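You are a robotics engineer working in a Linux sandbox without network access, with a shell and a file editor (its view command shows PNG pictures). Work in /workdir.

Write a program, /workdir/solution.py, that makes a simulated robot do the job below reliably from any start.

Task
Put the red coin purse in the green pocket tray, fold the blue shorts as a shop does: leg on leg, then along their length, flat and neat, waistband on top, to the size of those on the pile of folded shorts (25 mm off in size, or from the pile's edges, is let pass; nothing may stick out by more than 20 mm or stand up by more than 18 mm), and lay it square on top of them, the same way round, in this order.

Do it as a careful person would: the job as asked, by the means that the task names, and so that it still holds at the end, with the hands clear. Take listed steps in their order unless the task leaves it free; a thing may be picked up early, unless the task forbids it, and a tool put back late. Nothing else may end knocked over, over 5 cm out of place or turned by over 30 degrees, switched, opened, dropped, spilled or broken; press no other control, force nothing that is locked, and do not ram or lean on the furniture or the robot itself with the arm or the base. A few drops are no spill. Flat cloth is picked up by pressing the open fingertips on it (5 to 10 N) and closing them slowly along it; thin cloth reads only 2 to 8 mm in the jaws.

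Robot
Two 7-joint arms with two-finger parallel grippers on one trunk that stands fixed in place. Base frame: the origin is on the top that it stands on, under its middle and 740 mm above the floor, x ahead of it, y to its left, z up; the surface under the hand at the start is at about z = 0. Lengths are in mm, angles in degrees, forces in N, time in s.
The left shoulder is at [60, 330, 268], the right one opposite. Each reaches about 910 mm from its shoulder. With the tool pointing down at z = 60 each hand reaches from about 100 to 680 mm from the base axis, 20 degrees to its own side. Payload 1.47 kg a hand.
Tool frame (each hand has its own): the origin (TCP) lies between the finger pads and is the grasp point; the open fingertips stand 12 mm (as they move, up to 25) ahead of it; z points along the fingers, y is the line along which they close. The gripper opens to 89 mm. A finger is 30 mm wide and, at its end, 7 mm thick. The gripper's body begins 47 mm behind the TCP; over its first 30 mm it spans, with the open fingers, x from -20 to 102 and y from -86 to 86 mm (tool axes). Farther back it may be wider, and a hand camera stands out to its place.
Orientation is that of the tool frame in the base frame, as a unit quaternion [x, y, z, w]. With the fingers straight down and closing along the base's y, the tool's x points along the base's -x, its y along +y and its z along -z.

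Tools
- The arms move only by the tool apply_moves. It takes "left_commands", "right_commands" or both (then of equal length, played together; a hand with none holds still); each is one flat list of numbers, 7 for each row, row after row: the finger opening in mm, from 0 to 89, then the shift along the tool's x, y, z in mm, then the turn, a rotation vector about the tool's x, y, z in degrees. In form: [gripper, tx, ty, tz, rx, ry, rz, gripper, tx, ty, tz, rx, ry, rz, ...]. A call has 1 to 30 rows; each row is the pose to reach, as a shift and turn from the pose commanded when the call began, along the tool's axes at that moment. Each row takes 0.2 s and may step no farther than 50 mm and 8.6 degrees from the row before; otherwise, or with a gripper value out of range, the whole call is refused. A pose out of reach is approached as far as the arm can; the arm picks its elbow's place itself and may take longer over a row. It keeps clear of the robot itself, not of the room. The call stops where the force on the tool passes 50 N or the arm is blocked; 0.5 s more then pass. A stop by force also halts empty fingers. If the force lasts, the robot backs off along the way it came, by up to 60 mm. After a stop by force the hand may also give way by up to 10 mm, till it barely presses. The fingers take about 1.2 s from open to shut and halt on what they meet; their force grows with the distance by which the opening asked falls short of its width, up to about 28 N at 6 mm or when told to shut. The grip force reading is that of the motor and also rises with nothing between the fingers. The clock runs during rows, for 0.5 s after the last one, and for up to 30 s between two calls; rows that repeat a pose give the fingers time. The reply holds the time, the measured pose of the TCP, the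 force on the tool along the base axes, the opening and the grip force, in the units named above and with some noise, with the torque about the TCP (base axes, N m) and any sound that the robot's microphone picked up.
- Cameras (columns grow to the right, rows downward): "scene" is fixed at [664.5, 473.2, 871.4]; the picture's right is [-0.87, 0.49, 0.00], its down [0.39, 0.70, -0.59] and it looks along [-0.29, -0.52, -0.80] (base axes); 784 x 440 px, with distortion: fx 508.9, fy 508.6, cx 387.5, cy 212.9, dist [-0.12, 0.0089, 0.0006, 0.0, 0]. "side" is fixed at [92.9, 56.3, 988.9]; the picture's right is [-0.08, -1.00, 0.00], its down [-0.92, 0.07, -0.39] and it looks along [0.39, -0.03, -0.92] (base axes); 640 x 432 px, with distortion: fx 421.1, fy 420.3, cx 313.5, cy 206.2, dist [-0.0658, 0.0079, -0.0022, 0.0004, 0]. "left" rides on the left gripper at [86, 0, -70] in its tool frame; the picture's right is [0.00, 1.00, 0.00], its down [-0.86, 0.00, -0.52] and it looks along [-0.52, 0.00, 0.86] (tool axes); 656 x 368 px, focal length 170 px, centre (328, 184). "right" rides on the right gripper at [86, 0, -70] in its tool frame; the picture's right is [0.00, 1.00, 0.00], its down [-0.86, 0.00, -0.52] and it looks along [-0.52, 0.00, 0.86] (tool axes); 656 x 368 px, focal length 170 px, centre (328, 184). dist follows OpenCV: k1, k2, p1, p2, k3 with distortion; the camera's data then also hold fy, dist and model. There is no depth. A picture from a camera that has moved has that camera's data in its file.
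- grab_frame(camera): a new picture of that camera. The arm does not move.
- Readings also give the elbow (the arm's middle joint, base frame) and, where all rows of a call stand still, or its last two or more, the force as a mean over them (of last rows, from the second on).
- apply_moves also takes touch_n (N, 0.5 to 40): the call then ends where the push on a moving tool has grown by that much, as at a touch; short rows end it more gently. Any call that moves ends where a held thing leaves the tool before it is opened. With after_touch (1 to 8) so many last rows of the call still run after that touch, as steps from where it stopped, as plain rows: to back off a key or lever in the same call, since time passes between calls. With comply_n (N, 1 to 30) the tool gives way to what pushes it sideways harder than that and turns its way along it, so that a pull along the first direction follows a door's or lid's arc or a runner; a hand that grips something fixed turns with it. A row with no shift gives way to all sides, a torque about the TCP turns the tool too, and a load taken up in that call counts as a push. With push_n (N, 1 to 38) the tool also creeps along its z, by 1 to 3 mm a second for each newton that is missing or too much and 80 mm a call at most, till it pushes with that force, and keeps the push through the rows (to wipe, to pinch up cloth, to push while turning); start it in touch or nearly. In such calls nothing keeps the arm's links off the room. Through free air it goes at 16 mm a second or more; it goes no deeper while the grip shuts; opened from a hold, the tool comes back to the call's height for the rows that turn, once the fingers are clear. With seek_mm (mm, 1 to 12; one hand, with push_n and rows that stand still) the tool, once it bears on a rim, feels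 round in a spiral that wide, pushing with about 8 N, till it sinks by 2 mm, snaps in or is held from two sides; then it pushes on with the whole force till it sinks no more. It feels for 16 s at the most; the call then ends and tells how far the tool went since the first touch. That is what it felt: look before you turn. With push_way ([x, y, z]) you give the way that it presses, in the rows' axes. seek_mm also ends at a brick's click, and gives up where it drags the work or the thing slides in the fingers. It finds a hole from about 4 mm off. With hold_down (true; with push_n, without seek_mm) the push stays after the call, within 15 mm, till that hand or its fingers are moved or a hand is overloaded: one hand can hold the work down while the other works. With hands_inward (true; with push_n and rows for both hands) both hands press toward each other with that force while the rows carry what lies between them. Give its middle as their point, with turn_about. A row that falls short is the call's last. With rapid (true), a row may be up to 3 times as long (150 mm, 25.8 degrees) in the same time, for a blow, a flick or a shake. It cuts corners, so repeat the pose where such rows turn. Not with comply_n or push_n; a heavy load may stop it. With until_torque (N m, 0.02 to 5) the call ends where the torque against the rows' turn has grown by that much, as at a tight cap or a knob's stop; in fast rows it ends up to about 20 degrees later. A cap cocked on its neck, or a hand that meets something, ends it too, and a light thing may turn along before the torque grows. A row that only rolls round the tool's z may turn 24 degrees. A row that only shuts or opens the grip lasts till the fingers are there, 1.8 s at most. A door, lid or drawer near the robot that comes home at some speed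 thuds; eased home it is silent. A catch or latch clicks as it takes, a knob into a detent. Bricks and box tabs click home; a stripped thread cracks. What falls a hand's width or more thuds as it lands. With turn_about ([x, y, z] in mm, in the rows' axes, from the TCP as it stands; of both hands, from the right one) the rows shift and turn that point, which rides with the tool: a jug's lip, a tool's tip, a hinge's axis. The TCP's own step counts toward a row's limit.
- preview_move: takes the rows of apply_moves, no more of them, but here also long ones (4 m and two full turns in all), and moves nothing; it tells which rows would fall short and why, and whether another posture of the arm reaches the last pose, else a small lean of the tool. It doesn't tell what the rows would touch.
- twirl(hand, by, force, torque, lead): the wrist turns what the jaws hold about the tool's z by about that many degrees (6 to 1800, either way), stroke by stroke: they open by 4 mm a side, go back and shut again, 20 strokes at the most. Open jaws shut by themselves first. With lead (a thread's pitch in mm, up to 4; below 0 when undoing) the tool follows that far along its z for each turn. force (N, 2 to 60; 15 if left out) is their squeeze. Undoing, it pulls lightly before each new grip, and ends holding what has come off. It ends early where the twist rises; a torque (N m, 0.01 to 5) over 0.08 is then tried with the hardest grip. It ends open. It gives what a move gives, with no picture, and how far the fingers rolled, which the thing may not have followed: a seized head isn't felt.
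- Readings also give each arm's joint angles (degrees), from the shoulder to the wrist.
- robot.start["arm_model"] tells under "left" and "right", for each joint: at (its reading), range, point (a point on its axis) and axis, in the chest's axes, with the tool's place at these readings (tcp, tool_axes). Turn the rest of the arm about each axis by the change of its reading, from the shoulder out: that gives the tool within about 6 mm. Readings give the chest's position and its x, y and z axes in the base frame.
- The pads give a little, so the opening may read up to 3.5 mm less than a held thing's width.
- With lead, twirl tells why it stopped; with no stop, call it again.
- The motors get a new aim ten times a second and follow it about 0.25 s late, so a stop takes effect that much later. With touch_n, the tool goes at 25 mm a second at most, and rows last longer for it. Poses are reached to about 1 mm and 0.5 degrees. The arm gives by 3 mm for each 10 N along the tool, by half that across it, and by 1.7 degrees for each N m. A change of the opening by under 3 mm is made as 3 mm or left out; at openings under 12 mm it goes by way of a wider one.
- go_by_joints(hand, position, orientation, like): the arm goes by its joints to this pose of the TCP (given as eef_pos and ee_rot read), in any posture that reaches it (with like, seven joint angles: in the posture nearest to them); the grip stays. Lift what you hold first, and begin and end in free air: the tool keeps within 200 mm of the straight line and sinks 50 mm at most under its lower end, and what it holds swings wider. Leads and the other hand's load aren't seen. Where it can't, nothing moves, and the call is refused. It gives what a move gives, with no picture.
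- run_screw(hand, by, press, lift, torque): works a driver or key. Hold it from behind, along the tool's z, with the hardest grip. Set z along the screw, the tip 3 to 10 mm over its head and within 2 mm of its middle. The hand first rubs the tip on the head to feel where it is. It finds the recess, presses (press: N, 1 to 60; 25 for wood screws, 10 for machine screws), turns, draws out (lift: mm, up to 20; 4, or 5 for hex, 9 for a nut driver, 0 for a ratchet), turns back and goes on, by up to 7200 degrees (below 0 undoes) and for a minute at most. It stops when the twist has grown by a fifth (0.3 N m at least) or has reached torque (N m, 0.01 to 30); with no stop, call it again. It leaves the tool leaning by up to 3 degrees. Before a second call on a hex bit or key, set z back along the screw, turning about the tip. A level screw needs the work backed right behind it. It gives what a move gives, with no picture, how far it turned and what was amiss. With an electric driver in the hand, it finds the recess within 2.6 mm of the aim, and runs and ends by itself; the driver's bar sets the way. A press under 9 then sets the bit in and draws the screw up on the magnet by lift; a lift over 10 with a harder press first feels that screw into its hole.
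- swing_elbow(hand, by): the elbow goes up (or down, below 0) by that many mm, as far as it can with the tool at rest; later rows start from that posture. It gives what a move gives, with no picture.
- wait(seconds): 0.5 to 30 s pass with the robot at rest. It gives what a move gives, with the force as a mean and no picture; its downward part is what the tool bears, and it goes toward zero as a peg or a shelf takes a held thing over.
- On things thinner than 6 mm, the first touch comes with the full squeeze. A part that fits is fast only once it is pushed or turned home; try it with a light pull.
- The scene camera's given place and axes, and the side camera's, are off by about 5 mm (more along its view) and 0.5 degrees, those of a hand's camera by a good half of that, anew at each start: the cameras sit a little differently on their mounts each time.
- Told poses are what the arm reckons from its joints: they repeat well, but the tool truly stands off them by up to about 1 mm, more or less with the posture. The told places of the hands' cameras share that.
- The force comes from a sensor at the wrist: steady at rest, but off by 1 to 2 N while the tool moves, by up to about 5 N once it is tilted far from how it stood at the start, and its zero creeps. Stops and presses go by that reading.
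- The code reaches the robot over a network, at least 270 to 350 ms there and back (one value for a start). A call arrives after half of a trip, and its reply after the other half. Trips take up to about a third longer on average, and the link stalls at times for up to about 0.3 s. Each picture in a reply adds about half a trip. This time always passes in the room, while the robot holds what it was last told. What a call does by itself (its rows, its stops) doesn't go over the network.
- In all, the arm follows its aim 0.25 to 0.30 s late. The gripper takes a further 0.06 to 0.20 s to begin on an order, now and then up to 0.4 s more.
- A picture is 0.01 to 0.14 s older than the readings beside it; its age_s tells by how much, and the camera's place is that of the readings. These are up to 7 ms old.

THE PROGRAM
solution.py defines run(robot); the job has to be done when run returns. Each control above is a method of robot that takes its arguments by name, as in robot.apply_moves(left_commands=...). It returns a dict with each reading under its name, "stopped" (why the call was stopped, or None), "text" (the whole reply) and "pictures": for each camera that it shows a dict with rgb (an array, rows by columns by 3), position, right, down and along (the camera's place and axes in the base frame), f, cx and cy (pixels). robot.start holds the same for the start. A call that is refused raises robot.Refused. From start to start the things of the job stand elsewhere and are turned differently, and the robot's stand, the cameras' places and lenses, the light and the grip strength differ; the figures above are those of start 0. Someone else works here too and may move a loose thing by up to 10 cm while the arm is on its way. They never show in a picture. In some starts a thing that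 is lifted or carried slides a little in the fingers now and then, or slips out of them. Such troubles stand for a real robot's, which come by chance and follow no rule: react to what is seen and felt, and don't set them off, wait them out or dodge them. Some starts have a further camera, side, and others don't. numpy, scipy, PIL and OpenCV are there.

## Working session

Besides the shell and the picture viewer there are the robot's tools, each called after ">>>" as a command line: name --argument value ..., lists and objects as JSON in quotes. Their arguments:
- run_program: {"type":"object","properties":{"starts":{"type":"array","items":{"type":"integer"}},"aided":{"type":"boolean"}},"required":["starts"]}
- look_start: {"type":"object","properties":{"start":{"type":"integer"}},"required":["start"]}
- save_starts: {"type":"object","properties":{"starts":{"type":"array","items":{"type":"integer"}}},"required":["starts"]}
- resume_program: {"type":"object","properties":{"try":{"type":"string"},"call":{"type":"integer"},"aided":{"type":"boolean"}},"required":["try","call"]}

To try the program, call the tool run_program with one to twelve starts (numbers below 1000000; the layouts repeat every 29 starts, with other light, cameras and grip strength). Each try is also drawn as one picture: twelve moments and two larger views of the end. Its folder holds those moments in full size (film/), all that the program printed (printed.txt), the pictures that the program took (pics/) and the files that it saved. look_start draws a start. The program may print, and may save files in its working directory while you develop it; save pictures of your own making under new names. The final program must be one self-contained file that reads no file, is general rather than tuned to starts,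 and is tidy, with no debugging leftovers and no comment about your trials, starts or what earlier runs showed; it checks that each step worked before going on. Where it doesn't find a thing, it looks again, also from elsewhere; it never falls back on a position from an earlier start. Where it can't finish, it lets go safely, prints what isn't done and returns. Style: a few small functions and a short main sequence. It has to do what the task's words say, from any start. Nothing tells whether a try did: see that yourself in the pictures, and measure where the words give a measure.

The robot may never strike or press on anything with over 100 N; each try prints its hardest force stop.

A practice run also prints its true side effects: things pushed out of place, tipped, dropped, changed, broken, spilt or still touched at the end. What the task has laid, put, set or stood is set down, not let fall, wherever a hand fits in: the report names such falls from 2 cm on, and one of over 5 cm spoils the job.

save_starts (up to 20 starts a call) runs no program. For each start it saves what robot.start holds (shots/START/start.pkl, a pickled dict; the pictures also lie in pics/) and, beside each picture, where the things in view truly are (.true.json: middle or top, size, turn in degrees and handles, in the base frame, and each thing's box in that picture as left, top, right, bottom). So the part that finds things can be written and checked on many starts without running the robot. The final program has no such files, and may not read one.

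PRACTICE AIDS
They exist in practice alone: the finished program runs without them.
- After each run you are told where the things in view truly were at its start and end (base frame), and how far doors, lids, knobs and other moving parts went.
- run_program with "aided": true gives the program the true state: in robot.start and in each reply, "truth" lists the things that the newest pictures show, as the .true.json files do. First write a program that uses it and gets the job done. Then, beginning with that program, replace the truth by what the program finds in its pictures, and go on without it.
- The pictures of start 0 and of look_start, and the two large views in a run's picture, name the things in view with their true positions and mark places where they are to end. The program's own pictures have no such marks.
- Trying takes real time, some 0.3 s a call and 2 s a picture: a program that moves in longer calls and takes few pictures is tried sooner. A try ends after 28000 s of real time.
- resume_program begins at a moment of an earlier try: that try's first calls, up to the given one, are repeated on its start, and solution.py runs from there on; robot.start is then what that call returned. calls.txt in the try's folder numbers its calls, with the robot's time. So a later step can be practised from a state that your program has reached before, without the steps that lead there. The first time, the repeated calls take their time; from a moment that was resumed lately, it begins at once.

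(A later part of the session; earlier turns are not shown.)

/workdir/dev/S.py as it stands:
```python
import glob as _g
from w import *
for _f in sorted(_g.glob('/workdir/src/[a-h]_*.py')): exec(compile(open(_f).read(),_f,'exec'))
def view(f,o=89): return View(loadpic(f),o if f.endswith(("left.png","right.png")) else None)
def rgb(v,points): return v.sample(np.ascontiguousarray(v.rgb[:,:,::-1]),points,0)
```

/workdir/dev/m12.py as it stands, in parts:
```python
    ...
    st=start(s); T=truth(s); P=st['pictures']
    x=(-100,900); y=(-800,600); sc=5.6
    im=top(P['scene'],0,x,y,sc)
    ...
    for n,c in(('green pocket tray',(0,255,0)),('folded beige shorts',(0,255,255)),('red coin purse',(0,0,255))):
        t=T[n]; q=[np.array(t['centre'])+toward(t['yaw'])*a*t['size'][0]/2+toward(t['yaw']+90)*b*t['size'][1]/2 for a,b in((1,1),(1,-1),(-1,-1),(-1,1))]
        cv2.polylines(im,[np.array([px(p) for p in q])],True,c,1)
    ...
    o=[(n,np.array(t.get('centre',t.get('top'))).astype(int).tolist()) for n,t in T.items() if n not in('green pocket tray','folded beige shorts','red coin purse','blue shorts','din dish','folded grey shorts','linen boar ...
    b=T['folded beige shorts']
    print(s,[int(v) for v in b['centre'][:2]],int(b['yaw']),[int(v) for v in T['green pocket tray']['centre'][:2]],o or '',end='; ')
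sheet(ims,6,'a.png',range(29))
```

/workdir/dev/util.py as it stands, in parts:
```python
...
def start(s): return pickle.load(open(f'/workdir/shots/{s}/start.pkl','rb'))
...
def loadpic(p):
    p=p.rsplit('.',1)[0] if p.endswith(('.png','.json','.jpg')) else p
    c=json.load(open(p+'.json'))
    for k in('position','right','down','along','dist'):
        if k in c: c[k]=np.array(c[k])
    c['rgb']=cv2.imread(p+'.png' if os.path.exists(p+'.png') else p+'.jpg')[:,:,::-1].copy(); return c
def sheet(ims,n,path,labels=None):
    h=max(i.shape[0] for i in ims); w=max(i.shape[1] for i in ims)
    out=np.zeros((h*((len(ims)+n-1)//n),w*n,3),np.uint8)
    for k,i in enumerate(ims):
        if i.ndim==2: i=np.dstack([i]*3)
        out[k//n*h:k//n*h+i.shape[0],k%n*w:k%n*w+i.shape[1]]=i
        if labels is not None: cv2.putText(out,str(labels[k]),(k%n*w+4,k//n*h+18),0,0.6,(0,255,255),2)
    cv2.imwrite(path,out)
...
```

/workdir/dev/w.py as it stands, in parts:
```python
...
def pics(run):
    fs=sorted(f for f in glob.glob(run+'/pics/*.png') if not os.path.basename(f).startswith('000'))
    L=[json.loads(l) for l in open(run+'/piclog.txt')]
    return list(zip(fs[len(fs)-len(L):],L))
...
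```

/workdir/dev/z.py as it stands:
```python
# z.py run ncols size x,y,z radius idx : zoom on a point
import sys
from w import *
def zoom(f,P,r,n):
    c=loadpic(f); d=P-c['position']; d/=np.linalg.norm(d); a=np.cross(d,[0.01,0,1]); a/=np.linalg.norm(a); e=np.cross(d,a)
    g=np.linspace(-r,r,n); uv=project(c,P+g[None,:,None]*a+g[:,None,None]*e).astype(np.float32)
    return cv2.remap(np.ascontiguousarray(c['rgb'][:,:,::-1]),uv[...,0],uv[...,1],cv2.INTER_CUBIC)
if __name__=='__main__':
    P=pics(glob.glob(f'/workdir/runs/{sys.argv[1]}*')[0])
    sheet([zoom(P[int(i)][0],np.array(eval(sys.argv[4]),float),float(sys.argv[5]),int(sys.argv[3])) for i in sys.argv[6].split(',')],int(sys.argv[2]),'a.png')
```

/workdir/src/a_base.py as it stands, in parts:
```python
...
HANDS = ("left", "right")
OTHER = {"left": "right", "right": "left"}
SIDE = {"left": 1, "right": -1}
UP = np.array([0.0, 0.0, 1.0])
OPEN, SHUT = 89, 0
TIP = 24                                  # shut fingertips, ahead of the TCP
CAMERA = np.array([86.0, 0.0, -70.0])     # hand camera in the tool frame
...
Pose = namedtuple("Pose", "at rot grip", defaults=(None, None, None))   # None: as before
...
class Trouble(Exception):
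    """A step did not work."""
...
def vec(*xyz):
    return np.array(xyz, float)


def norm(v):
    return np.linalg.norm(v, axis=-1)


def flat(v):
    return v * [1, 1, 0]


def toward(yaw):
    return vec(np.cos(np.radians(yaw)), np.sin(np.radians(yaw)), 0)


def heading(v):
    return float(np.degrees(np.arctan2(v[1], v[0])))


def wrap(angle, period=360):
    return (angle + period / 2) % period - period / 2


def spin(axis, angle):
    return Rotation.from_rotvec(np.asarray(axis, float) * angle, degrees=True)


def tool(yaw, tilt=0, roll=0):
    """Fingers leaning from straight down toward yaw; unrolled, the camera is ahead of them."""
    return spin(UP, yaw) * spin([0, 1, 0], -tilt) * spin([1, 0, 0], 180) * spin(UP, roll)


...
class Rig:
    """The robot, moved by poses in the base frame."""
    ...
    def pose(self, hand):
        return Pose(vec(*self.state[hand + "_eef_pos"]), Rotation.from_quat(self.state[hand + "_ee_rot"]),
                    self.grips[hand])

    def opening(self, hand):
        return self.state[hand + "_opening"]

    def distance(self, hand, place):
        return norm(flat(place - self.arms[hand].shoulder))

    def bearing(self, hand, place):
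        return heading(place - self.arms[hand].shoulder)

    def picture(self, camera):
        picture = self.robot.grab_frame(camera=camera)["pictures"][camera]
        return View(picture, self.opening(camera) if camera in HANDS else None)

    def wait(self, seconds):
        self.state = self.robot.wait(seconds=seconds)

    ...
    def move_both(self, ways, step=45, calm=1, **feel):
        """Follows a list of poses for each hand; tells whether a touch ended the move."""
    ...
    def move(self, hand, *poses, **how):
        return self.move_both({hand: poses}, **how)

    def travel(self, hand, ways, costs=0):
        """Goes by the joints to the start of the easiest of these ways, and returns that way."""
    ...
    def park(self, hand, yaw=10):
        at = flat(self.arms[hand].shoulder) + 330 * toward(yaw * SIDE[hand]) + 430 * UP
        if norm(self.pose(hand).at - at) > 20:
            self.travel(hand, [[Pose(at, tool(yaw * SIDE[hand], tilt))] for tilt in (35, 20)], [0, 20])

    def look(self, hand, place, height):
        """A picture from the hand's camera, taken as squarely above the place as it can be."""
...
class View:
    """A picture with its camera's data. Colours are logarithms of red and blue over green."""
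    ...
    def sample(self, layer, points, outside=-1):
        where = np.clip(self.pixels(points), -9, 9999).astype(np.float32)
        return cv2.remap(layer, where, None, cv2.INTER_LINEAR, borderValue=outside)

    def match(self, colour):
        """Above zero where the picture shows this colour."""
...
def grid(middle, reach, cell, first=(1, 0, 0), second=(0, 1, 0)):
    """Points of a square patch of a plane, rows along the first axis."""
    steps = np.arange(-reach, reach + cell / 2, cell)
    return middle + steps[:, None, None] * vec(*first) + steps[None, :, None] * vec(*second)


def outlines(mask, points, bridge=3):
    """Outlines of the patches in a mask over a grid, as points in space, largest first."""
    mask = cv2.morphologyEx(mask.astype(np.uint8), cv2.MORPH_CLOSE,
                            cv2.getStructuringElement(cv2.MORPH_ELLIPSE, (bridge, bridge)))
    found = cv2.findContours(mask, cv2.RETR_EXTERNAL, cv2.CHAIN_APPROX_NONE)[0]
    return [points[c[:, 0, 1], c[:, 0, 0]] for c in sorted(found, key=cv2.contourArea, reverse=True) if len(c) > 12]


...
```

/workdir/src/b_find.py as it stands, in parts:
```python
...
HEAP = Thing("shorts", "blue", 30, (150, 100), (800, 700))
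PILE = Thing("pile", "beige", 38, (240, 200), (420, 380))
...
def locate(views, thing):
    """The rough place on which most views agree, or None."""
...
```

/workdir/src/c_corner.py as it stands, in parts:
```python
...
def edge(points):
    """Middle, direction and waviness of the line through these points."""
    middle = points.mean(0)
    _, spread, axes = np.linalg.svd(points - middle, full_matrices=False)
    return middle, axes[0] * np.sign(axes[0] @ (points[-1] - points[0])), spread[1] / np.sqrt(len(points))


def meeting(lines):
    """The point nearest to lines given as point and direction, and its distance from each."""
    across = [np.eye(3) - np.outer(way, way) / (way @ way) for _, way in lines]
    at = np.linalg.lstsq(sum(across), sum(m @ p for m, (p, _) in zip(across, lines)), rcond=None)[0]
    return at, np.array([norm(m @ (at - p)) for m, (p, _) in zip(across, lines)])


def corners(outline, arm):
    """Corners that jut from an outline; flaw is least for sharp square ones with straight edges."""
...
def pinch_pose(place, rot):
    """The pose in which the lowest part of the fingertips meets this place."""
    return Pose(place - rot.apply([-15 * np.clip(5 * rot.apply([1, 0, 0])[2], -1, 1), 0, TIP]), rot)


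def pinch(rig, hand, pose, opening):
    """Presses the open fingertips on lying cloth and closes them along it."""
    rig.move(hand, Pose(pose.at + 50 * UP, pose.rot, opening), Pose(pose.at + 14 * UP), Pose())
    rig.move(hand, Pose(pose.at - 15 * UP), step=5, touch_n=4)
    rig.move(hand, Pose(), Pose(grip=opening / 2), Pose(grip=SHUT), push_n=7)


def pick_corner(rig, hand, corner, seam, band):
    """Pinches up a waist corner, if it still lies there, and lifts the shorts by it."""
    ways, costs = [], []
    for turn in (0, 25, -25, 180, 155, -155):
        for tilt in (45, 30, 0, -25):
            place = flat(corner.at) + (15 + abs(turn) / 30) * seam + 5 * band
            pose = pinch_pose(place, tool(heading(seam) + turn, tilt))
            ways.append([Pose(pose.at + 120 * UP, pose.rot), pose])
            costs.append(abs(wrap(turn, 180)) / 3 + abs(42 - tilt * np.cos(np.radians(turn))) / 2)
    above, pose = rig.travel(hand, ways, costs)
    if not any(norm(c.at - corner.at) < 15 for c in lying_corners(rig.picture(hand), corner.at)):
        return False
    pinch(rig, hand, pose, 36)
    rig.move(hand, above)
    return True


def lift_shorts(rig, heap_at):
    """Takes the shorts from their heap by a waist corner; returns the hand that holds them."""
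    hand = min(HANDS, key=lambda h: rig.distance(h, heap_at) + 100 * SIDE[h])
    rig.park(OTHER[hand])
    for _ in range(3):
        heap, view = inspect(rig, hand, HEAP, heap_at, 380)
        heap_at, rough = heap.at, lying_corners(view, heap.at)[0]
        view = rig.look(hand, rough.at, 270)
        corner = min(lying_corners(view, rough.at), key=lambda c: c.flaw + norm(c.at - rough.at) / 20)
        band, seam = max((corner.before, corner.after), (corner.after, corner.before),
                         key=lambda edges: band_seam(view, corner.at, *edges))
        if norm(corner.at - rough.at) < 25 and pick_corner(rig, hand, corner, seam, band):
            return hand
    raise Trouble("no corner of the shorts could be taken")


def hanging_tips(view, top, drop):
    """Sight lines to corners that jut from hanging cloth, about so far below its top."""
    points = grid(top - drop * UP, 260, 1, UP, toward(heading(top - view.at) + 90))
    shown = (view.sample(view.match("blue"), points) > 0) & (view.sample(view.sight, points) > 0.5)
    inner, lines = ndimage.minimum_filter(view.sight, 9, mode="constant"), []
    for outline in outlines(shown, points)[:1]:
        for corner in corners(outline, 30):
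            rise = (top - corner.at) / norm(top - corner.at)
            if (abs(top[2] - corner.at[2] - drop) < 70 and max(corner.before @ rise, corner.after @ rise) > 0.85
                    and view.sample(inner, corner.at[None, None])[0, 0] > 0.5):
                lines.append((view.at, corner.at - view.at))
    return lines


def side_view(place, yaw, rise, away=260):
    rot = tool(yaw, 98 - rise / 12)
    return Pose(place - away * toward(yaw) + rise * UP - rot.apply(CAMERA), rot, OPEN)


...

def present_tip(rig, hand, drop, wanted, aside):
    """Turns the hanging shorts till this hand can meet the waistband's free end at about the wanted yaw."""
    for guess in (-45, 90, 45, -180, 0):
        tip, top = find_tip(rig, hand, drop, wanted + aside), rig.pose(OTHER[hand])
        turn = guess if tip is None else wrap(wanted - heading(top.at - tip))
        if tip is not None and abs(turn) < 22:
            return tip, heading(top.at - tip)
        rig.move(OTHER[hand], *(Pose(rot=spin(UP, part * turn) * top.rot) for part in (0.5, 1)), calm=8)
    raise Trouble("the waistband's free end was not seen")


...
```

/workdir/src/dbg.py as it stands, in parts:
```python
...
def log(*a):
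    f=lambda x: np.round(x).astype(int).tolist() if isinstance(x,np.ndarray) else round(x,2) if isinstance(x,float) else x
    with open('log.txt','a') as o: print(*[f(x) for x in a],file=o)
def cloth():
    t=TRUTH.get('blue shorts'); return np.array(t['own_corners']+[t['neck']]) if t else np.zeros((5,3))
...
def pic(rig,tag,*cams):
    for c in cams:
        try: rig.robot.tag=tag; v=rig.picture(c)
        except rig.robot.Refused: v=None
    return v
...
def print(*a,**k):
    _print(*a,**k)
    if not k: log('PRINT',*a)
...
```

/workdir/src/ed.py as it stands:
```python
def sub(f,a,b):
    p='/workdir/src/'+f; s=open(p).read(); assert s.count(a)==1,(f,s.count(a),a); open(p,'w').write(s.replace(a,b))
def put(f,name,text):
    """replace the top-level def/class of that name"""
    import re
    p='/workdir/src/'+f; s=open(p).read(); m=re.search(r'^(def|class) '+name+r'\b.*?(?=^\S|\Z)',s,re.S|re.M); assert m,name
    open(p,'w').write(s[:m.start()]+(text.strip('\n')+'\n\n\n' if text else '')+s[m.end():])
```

View /workdir/dev/a.png

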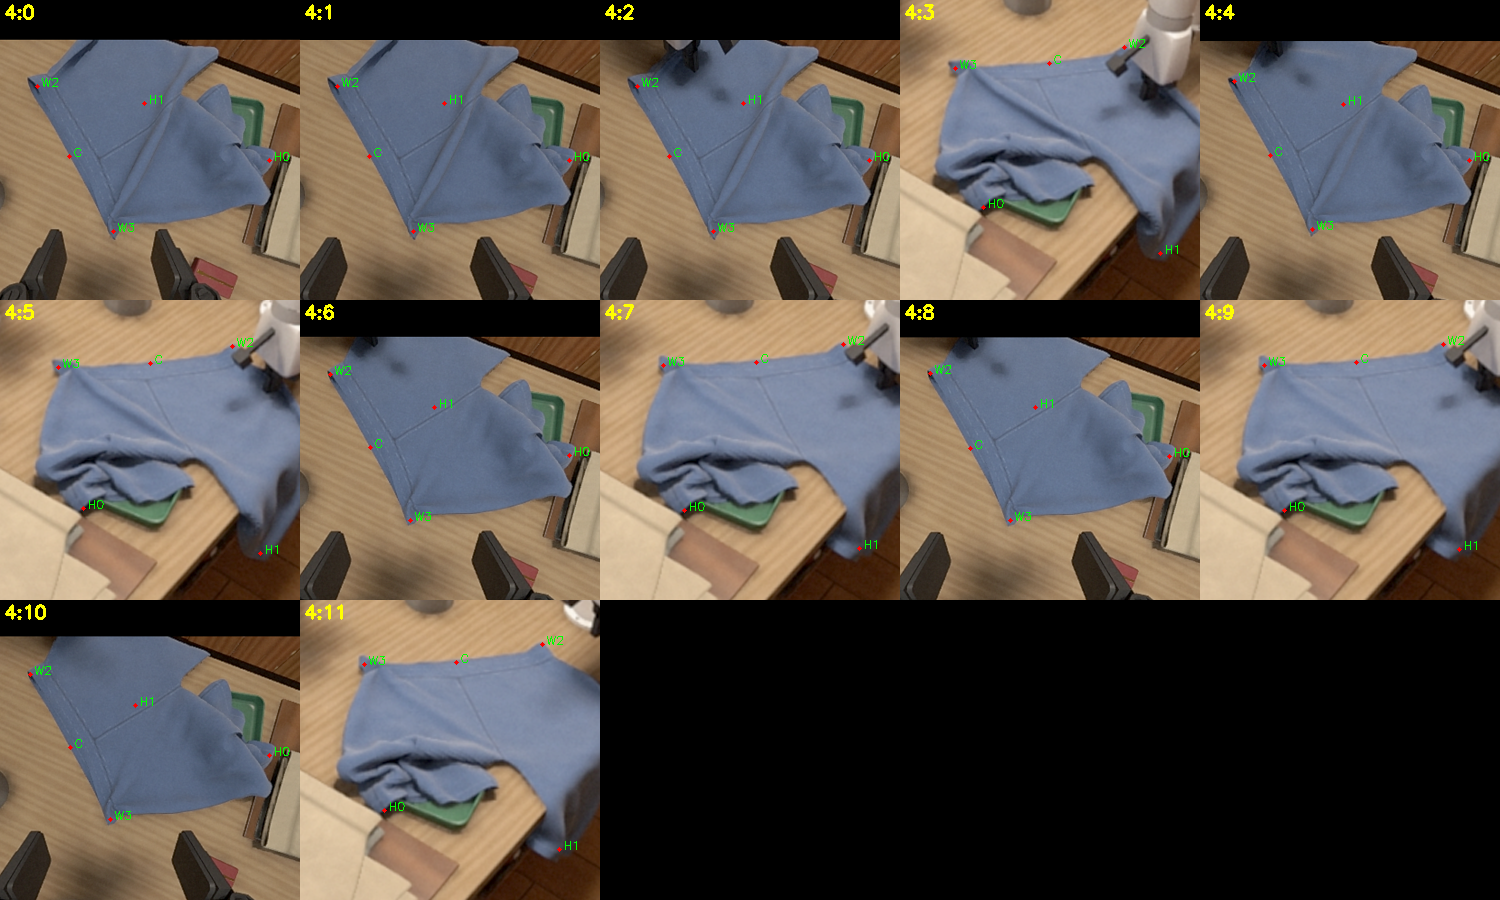

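```bash
cd /workdir/dev; rm a.png; sed -i "s/    x=(-100,900)/    if 'folded beige shorts' not in T: T['folded beige shorts']=T.get('folded grey shorts') or T['linen board']\n    x=(-100,900)/; s/^        t=T\[n\]; q/        if n not in T: continue\n        t=T[n]; q/; s/,\[int(v) for v in T\['green pocket tray'\]\['centre'\]\[:2\]\]//" m12.py; python3 m12.py
```

```text
0 [619, 225] 91 ; 1 [517, -83] 44 ; 2 [599, -144] 50 ; 3 [655, -358] 43 ; 4 [664, -282] 49 ; 5 [619, 233] 90 ; 6 [582, -308] 47 ; 7 [586, -278] 45 ; 8 [635, -178] 45 ; Traceback (most recent call last):
  File "/workdir/dev/m12.py", line 5, in <module>
    if 'folded beige shorts' not in T: T['folded beige shorts']=T.get('folded grey shorts') or T['linen board']
                                                                                               ~^^^^^^^^^^^^^^^
KeyError: 'linen board'
```

View /workdir/dev/a.png

```text
The path /workdir/dev/a.png does not exist. Please provide a valid path.
```

```bash
cd /workdir/dev; sed -i "/if 'folded beige shorts' not in T/d; s/^    b=T\['folded beige shorts'\]/    b=T.get('folded beige shorts',{'centre':[0,0],'yaw':0})/" m12.py; python3 m12.py
```

```text
0 [619, 225] 91 ; 1 [517, -83] 44 ; 2 [599, -144] 50 ; 3 [655, -358] 43 ; 4 [664, -282] 49 ; 5 [619, 233] 90 ; 6 [582, -308] 47 ; 7 [586, -278] 45 ; 8 [635, -178] 45 ; 9 [0, 0] 0 ; 10 [632, -239] 47 ; 11 [580, -292] 49 ; 12 [666, -202] 48 ; 13 [655, -219] 46 ; 14 [617, 209] 91 ; 15 [562, -313] 45 ; 16 [422, 592] 139 ; 17 [519, -139] 48 ; 18 [625, 218] 92 ; 19 [571, -310] 46 ; 20 [596, -276] 43 ; 21 [653, -359] 49 ; 22 [0, 0] 0 ; 23 [617, 227] 92 ; 24 [600, -291] 48 ; 25 [0, 0] 0 ; 26 [582, -220] 46 ; 27 [502, -516] -1 ; 28 [636, -254] 47 ; 
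```

View /workdir/dev/a.png

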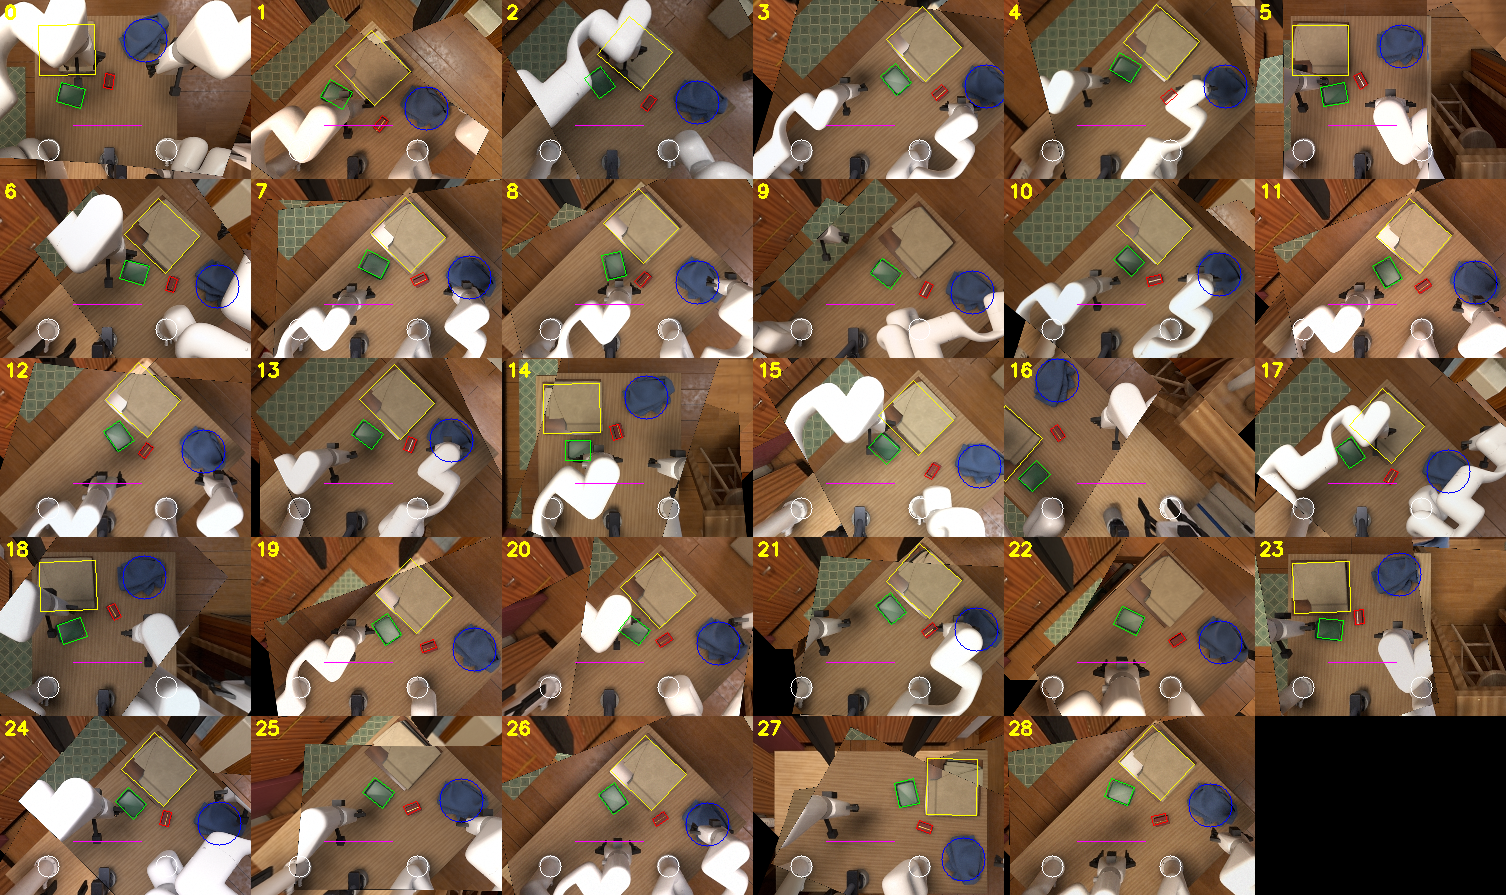

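```bash
cd /workdir/dev; python3 - <<'E'
from S import *
from z import zoom
ims=[];lab=[]
for run in sorted(glob.glob('/workdir/runs/027_*')):
    P=pics(run); k=[i for i,(f,l) in enumerate(P) if l['tag']=='find_tip']
    f,l=P[k[0]]; h=OTHER[l['cam']]; top_=vec(*l[h+'_eef_pos']); R=Rotation.from_quat(l[h+'_ee_rot']); t=l['truth']; c=np.array(t['own_corners']+[t['neck']])
    print(run[-7:],len(k),'W3 tool',np.round(R.inv().apply(c[3]-top_)),'C',np.round(c[4]-top_),'W2',np.round(c[2]-top_),'H0',np.round(c[0]-top_),'H1',np.round(c[1]-top_),'cam',np.round(loadpic(f)['position']-top_))
    ims.append(zoom(f,top_-200*UP,260,420)[:,85:335]); lab.append(run.split('start')[1])
sheet(ims,6,'a.png',lab)
E
```

```text
_start0 3 W3 tool [-36. -17.   0.] C [ -84.   12. -220.] W2 [ -92.   54. -324.] H0 [ -13.  -47. -478.] H1 [ 104.  -46. -658.] cam [  67.  260. -330.]
_start1 3 W3 tool [-25.   7.  15.] C [ -33.  -19. -212.] W2 [ -68.    1. -364.] H0 [ 108.  -54. -451.] H1 [ -38.   49. -664.] cam [  69.  260. -331.]
start12 9 W3 tool [-25.  12.  14.] C [ -19.  -48. -219.] W2 [ -54.  -35. -366.] H0 [  78.  -65. -461.] H1 [ -47.   38. -667.] cam [  68.  260. -331.]
start16 6 W3 tool [-30.  -3.  17.] C [ -34.  -12. -213.] W2 [ -50.   20. -363.] H0 [  20.  -86. -448.] H1 [ -10.   76. -660.] cam [  69. -261. -329.]
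start17 3 W3 tool [-4. 17. 30.] C [  43.  -64. -190.] W2 [   8.  -88. -337.] H0 [ 118.  -18. -429.] H1 [ -34.  -48. -639.] cam [  71.  262. -330.]
start18 12 W3 tool [-28.   6.  20.] C [  -3.  -56. -210.] W2 [ -39.  -45. -360.] H0 [  91.  -52. -450.] H1 [ -55.   33. -658.] cam [  72.  260. -331.]
_start2 6 W3 tool [-26.  12.  20.] C [ -10.  -53. -215.] W2 [ -52.  -38. -364.] H0 [ 101.  -55. -454.] H1 [ -50.   26. -667.] cam [  70.  260. -330.]
start20 6 W3 tool [-28.  -6.  18.] C [ -37.   12. -211.] W2 [ -47.   55. -360.] H0 [  -8.  -69. -448.] H1 [  35.   95. -658.] cam [  70.  262. -330.]
start27 9 W3 tool [-6.  3. 30.] C [  -0.   45. -186.] W2 [  10.   79. -330.] H0 [ -38.  -40. -416.] H1 [  68.   71. -626.] cam [  70.  262. -332.]
_start3 3 W3 tool [-25.   9.  17.] C [ -35.  -16. -211.] W2 [ -55.   20. -361.] H0 [  23.  -81. -451.] H1 [ -13.   77. -660.] cam [  69.  262. -330.]
_start6 6 W3 tool [-24.   7.  13.] C [ -22.  -26. -211.] W2 [ -52.   -4. -361.] H0 [  36.  -76. -441.] H1 [ -42.   58. -652.] cam [  69.  260. -330.]
_start9 3 W3 tool [-24.   8.  10.] C [ -34.  -15. -217.] W2 [ -62.   18. -362.] H0 [   1.  -74. -450.] H1 [ -26.   68. -660.] cam [  70.  260. -330.]
```

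View /workdir/dev/a.png

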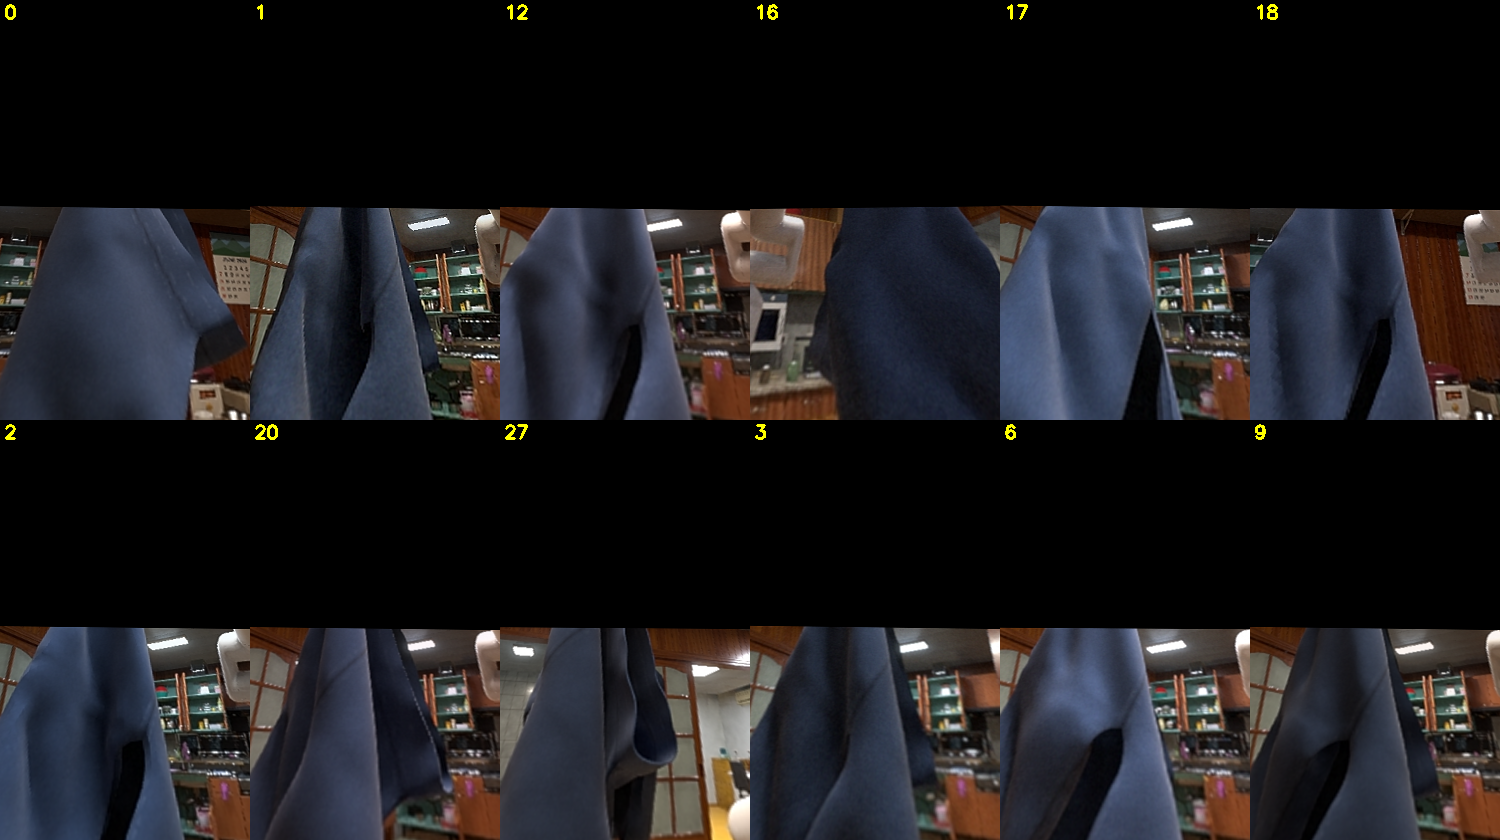

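```bash
cd /workdir/src; cat > x3.py <<'E'
def run(robot):
    rig=Rig(robot)
    views=[View(p,rig.opening(n) if n in HANDS else None) for n,p in robot.start['pictures'].items()]
    h=lift_shorts(rig,locate(views,HEAP)); o=OTHER[h]; m=-SIDE[h]
    p=rig.pose(h).at; out=max(0,330-rig.distance(h,p))*toward(rig.bearing(h,p))
    H=vec(450,-60*m,730)
    R=tool(-20*m,85,-90*m)*spin([0,1,0],0); R=tool(-80*m,85,-90*m)
    R=tool(-50*m,100)
    rig.travel(o,[[Pose(H-330*toward(-50*m)-70*UP-R.apply(CAMERA),R)]])
    rig.move(h,Pose(flat(p)+out+520*UP))
    for t,r in((60,90),(60,125),(90,125),(90,160)):
        rig.move(h,Pose(H,tool(40*m,t,r*m)),calm=8); rig.wait(2)
        pic(rig,f'{t},{r}',o); c=spin(UP,50*m).apply(cloth()-H); log('REL',t,r,'C',c[4],'W2',c[2],'H0',c[0],'H1',c[1])
        if (t,r)==(60,125): pic(rig,'s','scene')
E
./mk x3.py
```

```text
(no output)
```

>>> run_program --starts '[3,12,27,0]' --aided true

```text
start 3: the program ran to its end; ended at 60 s after 26 calls; force stops 0; side effects: din shorts is still touched; picture: runs/029_start3/film.png
truly, at the start (base frame, mm): red coin purse middle [383.0, -444.0, 10.0], turned 132.0 degrees; din dish top [454.0, -200.0, 4.0], turned 131.0 degrees; blue shorts middle [416.0, -709.0, 34.0], its own corners (two of the hem, then the upper outer ends) [[444.0, -746.0, 1.0], [520.0, -640.0, 1.0], [440.0, -575.0, 5.0], [325.0, -671.0, 2.0]], the middle of its top edge [448.0, -638.0, 1.0], 18% lying open; green pocket tray middle [454.0, -200.0, 11.0], turned 131.0 degrees; folded beige shorts middle [655.0, -358.0, 30.0], turned 43.0 degrees; folded grey shorts middle [677.0, -365.0, 14.0], turned 41.0 degrees; linen board middle [660.0, -357.0, 3.0], turned 42.0 degrees
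truly, at the end (base frame, mm): red coin purse middle [383.0, -444.0, 10.0], turned 132.0 degrees; din dish top [454.0, -200.0, 4.0], turned 131.0 degrees; blue shorts middle [462.0, -31.0, 428.0], its own corners (two of the hem, then the upper outer ends) [[459.0, -114.0, 294.0], [438.0, 66.0, 104.0], [378.0, 20.0, 421.0], [447.0, -38.0, 742.0]], the middle of its top edge [379.0, -27.0, 559.0], 12% lying open

start 12: the program ran to its end; ended at 57 s after 26 calls; force stops 0; side effects: din shorts is still touched; picture: runs/029_start12/film.png
truly, at the start (base frame, mm): red coin purse middle [381.0, -217.0, 10.0], turned 143.0 degrees; din dish top [463.0, -66.0, 4.0], turned 125.0 degrees; blue shorts middle [375.0, -540.0, 34.0], its own corners (two of the hem, then the upper outer ends) [[389.0, -584.0, 1.0], [496.0, -511.0, 1.0], [442.0, -422.0, 5.0], [302.0, -475.0, 2.0]], the middle of its top edge [429.0, -484.0, 1.0], 18% lying open; green pocket tray middle [463.0, -66.0, 11.0], turned 125.0 degrees; folded beige shorts middle [666.0, -202.0, 30.0], turned 48.0 degrees; folded grey shorts middle [688.0, -206.0, 14.0], turned 46.0 degrees; linen board middle [670.0, -201.0, 3.0], turned 47.0 degrees
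truly, at the end (base frame, mm): red coin purse middle [381.0, -217.0, 10.0], turned 143.0 degrees; din dish top [463.0, -66.0, 4.0], turned 125.0 degrees; blue shorts middle [466.0, -30.0, 424.0], its own corners (two of the hem, then the upper outer ends) [[425.0, -106.0, 288.0], [459.0, 57.0, 97.0], [380.0, 27.0, 420.0], [451.0, -35.0, 740.0]], the middle of its top edge [384.0, -24.0, 554.0], 12% lying open

start 27: the program ran to its end; ended at 59 s after 27 calls; force stops 0; side effects: din shorts is still touched; picture: runs/029_start27/film.png
truly, at the start (base frame, mm): red coin purse middle [279.0, -361.0, 10.0], turned 72.0 degrees; din dish top [468.0, -261.0, 4.0], turned 103.0 degrees; blue shorts middle [97.0, -579.0, 34.0], its own corners (two of the hem, then the upper outer ends) [[80.0, -623.0, 1.0], [210.0, -631.0, 1.0], [223.0, -528.0, 5.0], [80.0, -483.0, 2.0]], the middle of its top edge [174.0, -569.0, 1.0], 18% lying open; green pocket tray middle [468.0, -261.0, 11.0], turned 103.0 degrees; folded beige shorts middle [502.0, -516.0, 30.0], turned -1.0 degrees
truly, at the end (base frame, mm): red coin purse middle [279.0, -361.0, 10.0], turned 72.0 degrees; din dish top [468.0, -261.0, 4.0], turned 103.0 degrees; blue shorts middle [474.0, -41.0, 401.0], its own corners (two of the hem, then the upper outer ends) [[400.0, -16.0, 264.0], [532.0, -17.0, 75.0], [516.0, 53.0, 401.0], [469.0, -30.0, 716.0]], the middle of its top edge [467.0, 40.0, 529.0], 13% lying open

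start 0: the program ran to its end; ended at 59 s after 26 calls; force stops 0; side effects: din shorts is still touched; picture: runs/029_start0/film.png
truly, at the start (base frame, mm): red coin purse middle [443.0, -11.0, 10.0], turned 171.0 degrees; din dish top [364.0, 203.0, 4.0], turned 165.0 degrees; blue shorts middle [676.0, -215.0, 34.0], its own corners (two of the hem, then the upper outer ends) [[723.0, -214.0, 1.0], [683.0, -90.0, 1.0], [582.0, -116.0, 5.0], [592.0, -266.0, 2.0]], the middle of its top edge [638.0, -146.0, 1.0], 18% lying open; green pocket tray middle [364.0, 203.0, 11.0], turned 165.0 degrees; folded beige shorts middle [619.0, 225.0, 30.0], turned 91.0 degrees; folded grey shorts middle [638.0, 239.0, 14.0], turned 88.0 degrees; linen board middle [621.0, 229.0, 3.0], turned 90.0 degrees
truly, at the end (base frame, mm): red coin purse middle [443.0, -11.0, 10.0], turned 171.0 degrees; din dish top [364.0, 203.0, 4.0], turned 165.0 degrees; blue shorts middle [456.0, -29.0, 432.0], its own corners (two of the hem, then the upper outer ends) [[385.0, 8.0, 305.0], [510.0, -75.0, 97.0], [533.0, -68.0, 404.0], [471.0, -38.0, 750.0]], the middle of its top edge [522.0, -34.0, 563.0], 12% lying open
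```

```bash
cd /workdir/dev; grep -h -E "REL|CRASH|Trouble" ../runs/029*/log.txt; cat > zs.py <<'E'
# zs.py run ncols px radius dz crop tags : zoom sheets round the holder's hand
import sys
from S import *
from z import zoom
run,n,px,r,dz,cut,tags=sys.argv[1:8]; px=int(px); cut=int(cut); ims=[];lab=[]
for d in sorted(glob.glob(f'/workdir/runs/{run}_*')):
    for i,(f,l) in enumerate(pics(d)):
        if l['tag'] in tags.split(' '):
            T=[vec(*l[h+'_eef_pos']) for h in HANDS if l[h+'_opening']<9] or [vec(400,0,0)]
            im=zoom(f,np.mean(T,0)*[1,1,0]+(max(t[2] for t in T)-float(dz))*UP,float(r),px)[:,cut:px-cut]
            ims.append((255*(im/255.)**.7).astype(np.uint8)); lab.append(d.split('start')[1]+' '+l['tag'])
sheet(ims,int(n),'a.png',lab)
E
python3 zs.py 029 10 380 290 240 115 "60,90 60,125 s 90,125 90,160"
```

```text
REL 60 90 C [12, 89, -194] W2 [57, 99, -340] H0 [-109, 4, -458] H1 [69, 0, -657]
REL 60 125 C [30, 69, -187] W2 [69, 52, -344] H0 [-113, 18, -444] H1 [58, 13, -652]
REL 90 125 C [23, 79, -176] W2 [61, 71, -328] H0 [-97, -7, -438] H1 [63, 46, -638]
REL 90 160 C [26, 73, -167] W2 [60, 59, -326] H0 [-94, -6, -425] H1 [50, 36, -633]
REL 60 90 C [-90, 10, -210] W2 [-109, 55, -347] H0 [-16, -62, -462] H1 [-42, 118, -662]
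REL 60 125 C [-88, -5, -199] W2 [-117, 33, -333] H0 [-7, -57, -462] H1 [-63, 101, -655]
REL 90 125 C [-74, -19, -188] W2 [-110, 11, -322] H0 [22, -47, -448] H1 [-88, 76, -641]
REL 90 160 C [-69, -28, -176] W2 [-111, 2, -310] H0 [19, -49, -442] H1 [-83, 81, -633]
REL 60 90 C [-40, 48, -211] W2 [-51, 84, -348] H0 [-23, -55, -448] H1 [18, 87, -649]
REL 60 125 C [-49, 58, -216] W2 [-42, 101, -350] H0 [-49, -38, -461] H1 [35, 75, -659]
REL 90 125 C [-60, 59, -203] W2 [-56, 103, -333] H0 [-40, -33, -457] H1 [17, 86, -649]
REL 90 160 C [-66, 75, -201] W2 [-45, 122, -329] H0 [-65, -12, -466] H1 [18, 91, -655]
REL 60 90 C [-84, -19, -206] W2 [-117, 8, -346] H0 [37, -39, -459] H1 [-69, 120, -657]
REL 60 125 C [-83, -26, -194] W2 [-116, 5, -331] H0 [33, -40, -456] H1 [-84, 104, -648]
REL 90 125 C [-81, -13, -185] W2 [-107, 18, -324] H0 [46, -31, -441] H1 [-87, 99, -634]
REL 90 160 C [-72, -33, -171] W2 [-108, -3, -309] H0 [47, -29, -436] H1 [-104, 73, -626]
```

View /workdir/dev/a.png

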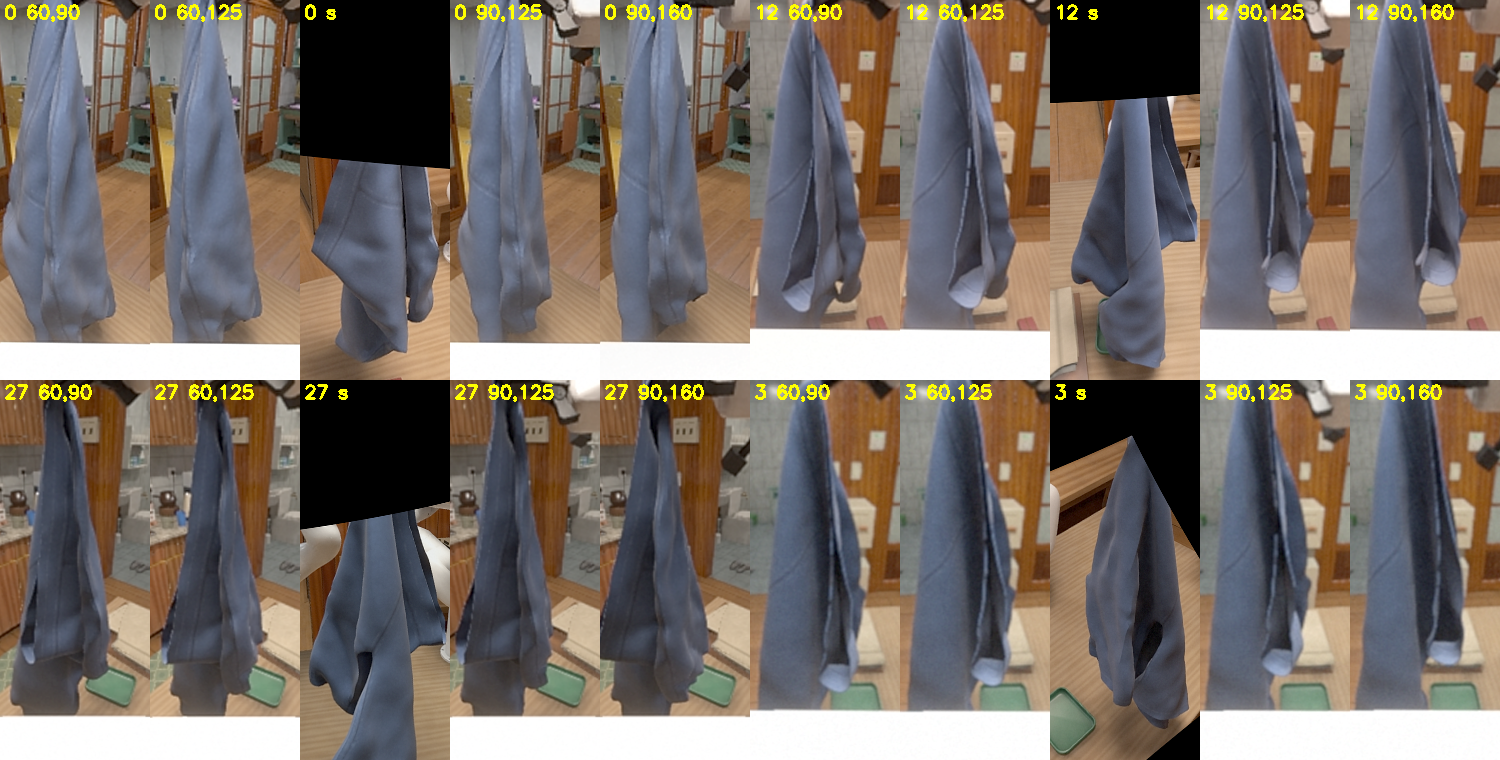

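```bash
cd /workdir/src; python3 - <<'E'
from ed import *
for n in ('hanging_tips','side_view','find_tip','present_tip','enclose'): put('c_corner.py',n,'')
sub('c_corner.py','''        return False
    pinch(rig, hand, pose, 36)
    rig.move(hand, above)
    return True''','''        return False
    pinch(rig, hand, pose, 36)
    rig.move(hand, above)
    return holds(rig, hand)''')
sub('c_corner.py','''returns the hand that holds them."""''','''returns the hand and which way round it holds them."""''')
sub('c_corner.py','''            return hand
''','''            return hand, np.sign(rig.pose(hand).rot.apply([1, 0, 0]) @ seam)
''')
sub('c_corner.py','''def pick_corner(''','''def holds(rig, hand, layers=1):
    return rig.grips[hand] == SHUT and rig.opening(hand) > 1.15 * layers


def pick_corner(''')
E
cat > d_hang.py <<'E'
# ---------------------------------------------------------------- hanging cloth

def hang(rig, hand, sense, height):
    """Holds the shorts up in front, so that the waistband juts toward the other arm."""
    side, here = SIDE[hand], rig.pose(hand).at
    clear = flat(here) + max(0, 330 - rig.distance(hand, here)) * toward(rig.bearing(hand, here))
    rig.move(hand, Pose(clear + 0.65 * height * UP),
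             Pose(vec(490, 10 * side, height), tool(-55 * side, 80, -125 * side * sense)), calm=7)


def hanging_tips(view, top, drop):
    """Sight lines to corners that jut from hanging cloth, about so far below its top."""
    points = grid(top - drop * UP, 260, 1, UP, toward(heading(top - view.at) + 90))
    shown = (view.sample(view.match("blue"), points) > 0) & (view.sample(view.sight, points) > 0.5)
    inner, lines = ndimage.minimum_filter(view.sight, 9, mode="constant"), []
    for outline in outlines(shown, points)[:1]:
        for corner in corners(outline, 30):
            rise = (top - corner.at) / norm(top - corner.at)
            if (abs(top[2] - corner.at[2] - drop) < 70 and max(corner.before @ rise, corner.after @ rise) > 0.85
                    and view.sample(inner, corner.at[None, None])[0, 0] > 0.5):
                lines.append((view.at, corner.at - view.at))
    return lines


def side_view(hand, place, aside):
    """A pose from which the hand's camera sees the place at this angle off straight ahead."""
    rot = tool(-SIDE[hand] * (30 + aside / 2), 95)
    return Pose(place - 290 * toward(-SIDE[hand] * aside) + 70 * UP - rot.apply(CAMERA), rot, OPEN)


def find_tip(rig, hand, drop):
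    """Where the free end of the hanging waistband is, seen from several sides; or None."""
    top, sights = rig.pose(OTHER[hand]).at, []
    for aside in (135, 110, 85, 60):
        rig.move(hand, side_view(hand, top - drop * UP, aside))
        sights.append(hanging_tips(rig.picture(hand), top, drop) + [None])
    best, tip = 0, None
    for choice in product(*sights):
        lines = [line for line in choice if line]
        if len(lines) > 1:
            at, misses = meeting(lines)
            doubt = misses.max() + abs(top[2] - at[2] - drop) / 4 - 11 * len(lines)
            if doubt < best and norm(flat(top - at)) < 170:
                best, tip = doubt, at
    return tip


def present_tip(rig, hand, drop):
    """Turns the hanging shorts till this hand can meet the waistband's free end head on."""
    holder, side = OTHER[hand], SIDE[hand]
    for guess in (30, -65, -35, 70):
        tip, top = find_tip(rig, hand, drop), rig.pose(holder)
        if tip is not None:
            yaw = heading(top.at + top.rot.apply(TIP * UP) - tip)
            if 15 < -side * yaw < 85:
                return tip, yaw
            guess = wrap(-45 - side * yaw)
        now = side * heading(top.rot.apply(UP))
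        rig.move(holder, Pose(rot=spin(UP, side * (np.clip(now + guess, -10, 85) - now)) * top.rot), calm=8)
    raise Trouble("the waistband's free end was not seen")


def enclose(rig, hand, place, rot):
    """Slides the open fingers over the edge of the hanging cloth."""
    way = toward(heading(rot.apply(UP)))
    rig.move(hand, Pose(place - 80 * way, rot, OPEN), Pose(place), step=30)


def take_free_corner(rig, hand):
    """Takes the other end of the waistband of the shorts that hang by one corner."""
    for _ in range(3):
        tip, yaw = present_tip(rig, hand, 330)
        enclose(rig, hand, tip + 16 * toward(yaw) + 20 * UP, tool(yaw, 80))
        rig.move(hand, Pose(grip=SHUT))
        if holds(rig, hand, 2):
            return
        rig.move(hand, Pose(grip=OPEN), Pose(tip - 80 * toward(yaw)))
    raise Trouble("the second corner of the waistband could not be taken")


def lay_band(rig, spot, ahead):
    """Lays the stretched waistband across this spot, with the legs trailing toward the table's middle."""
    def both(middle, lean, half=165):
        return {hand: Pose(middle + vec(0, half * SIDE[hand], 0), tool(-(90 + (40 - lean) / 2) * SIDE[hand], lean))
                for hand in HANDS}

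    far = spot + 290 * toward(ahead)
    steps = [both(vec(450, 0, 560), 40, 150), both(far + 520 * UP, 40), both(far + 300 * UP, 30),
             both(spot + 45 * toward(ahead) + 50 * UP, 0), both(spot + 36 * UP, 0)]
    rig.move_both({hand: [step[hand] for step in steps[:1]] for hand in HANDS}, step=35, calm=4)
    pic(rig,'two','scene')
    rig.move_both({hand: [step[hand] for step in steps[1:]] for hand in HANDS}, step=35, calm=3)
    rig.move_both({hand: [Pose(grip=50), Pose(rig.pose(hand).at + vec(-15, 0, 90))] for hand in HANDS})


def lying_band(view, spot):
    """Middle and length of the lying waistband's edge, and the yaw toward the legs."""
    points = grid(spot + 6 * UP, 280, 1)
    outline = outlines(view.sample(view.match("blue"), points) > 0, points)[0]
    middle, along, _ = edge(outline[(outline[:, 0] < spot[0] + 50) & (np.abs(outline[:, 1] - spot[1]) < 110)])
    inward = np.cross(along, UP) * np.sign(along[1])
    reach = (outline[(outline - middle) @ inward < 25] - middle) @ along
    middle = middle + along * (reach.max() + reach.min()) / 2
    return flat(outline[norm(outline - middle).argmin()]), np.ptp(reach), heading(inward)


def take_middle(rig, spot):
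    """Pinches the middle of the lying waistband, which folds leg on leg when it is lifted."""
    rig.park("left")
    middle, length, yaw = lying_band(rig.look("right", spot, 300), spot)
    log('BAND',middle,length,yaw,cloth()[2:])
    pose = pinch_pose(middle + 17 * toward(yaw), tool(yaw))
    rig.travel("right", [[Pose(pose.at + 100 * UP, pose.rot), pose]])
    pinch(rig, "right", pose, 60)
    return length


E
cat > x3.py <<'E'
def run(robot):
    rig=Rig(robot)
    views=[View(p,rig.opening(n) if n in HANDS else None) for n,p in robot.start['pictures'].items()]
    heap,pile=locate(views,HEAP),locate(views,PILE)
    h,sense=lift_shorts(rig,heap); o=OTHER[h]; log('SENSE',sense)
    rig.travel(o,[[side_view(o,vec(490,0,400),a) for a in(135,60)]])
    hang(rig,h,sense,730)
    take_free_corner(rig,o); pic(rig,'shut',o); p=rig.pose(o); log('W2TOOL',p.rot.inv().apply(cloth()[2]-p.at),heading(p.rot.apply(UP)),rig.opening(o))
    spot=vec(215,0,0)
    lay_band(rig,spot,np.clip(heading((heap+pile)/2-spot),-25,25))
    take_middle(rig,spot)
    o='left'
    rig.travel(o,[[side_view(o,vec(490,0,450),a) for a in(135,60)]])
    hang(rig,'right',1,640)
    tip=find_tip(rig,o,170); H=rig.pose('right').at; R=spin(UP,35)
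    rig.move(o,side_view(o,H-170*UP,35)); pic(rig,'on',o)
    log('REL',None if tip is None else R.apply(tip-H),R.apply(cloth()-H),rig.opening('right'))
E
./mk x3.py
```

```text
(no output)
```

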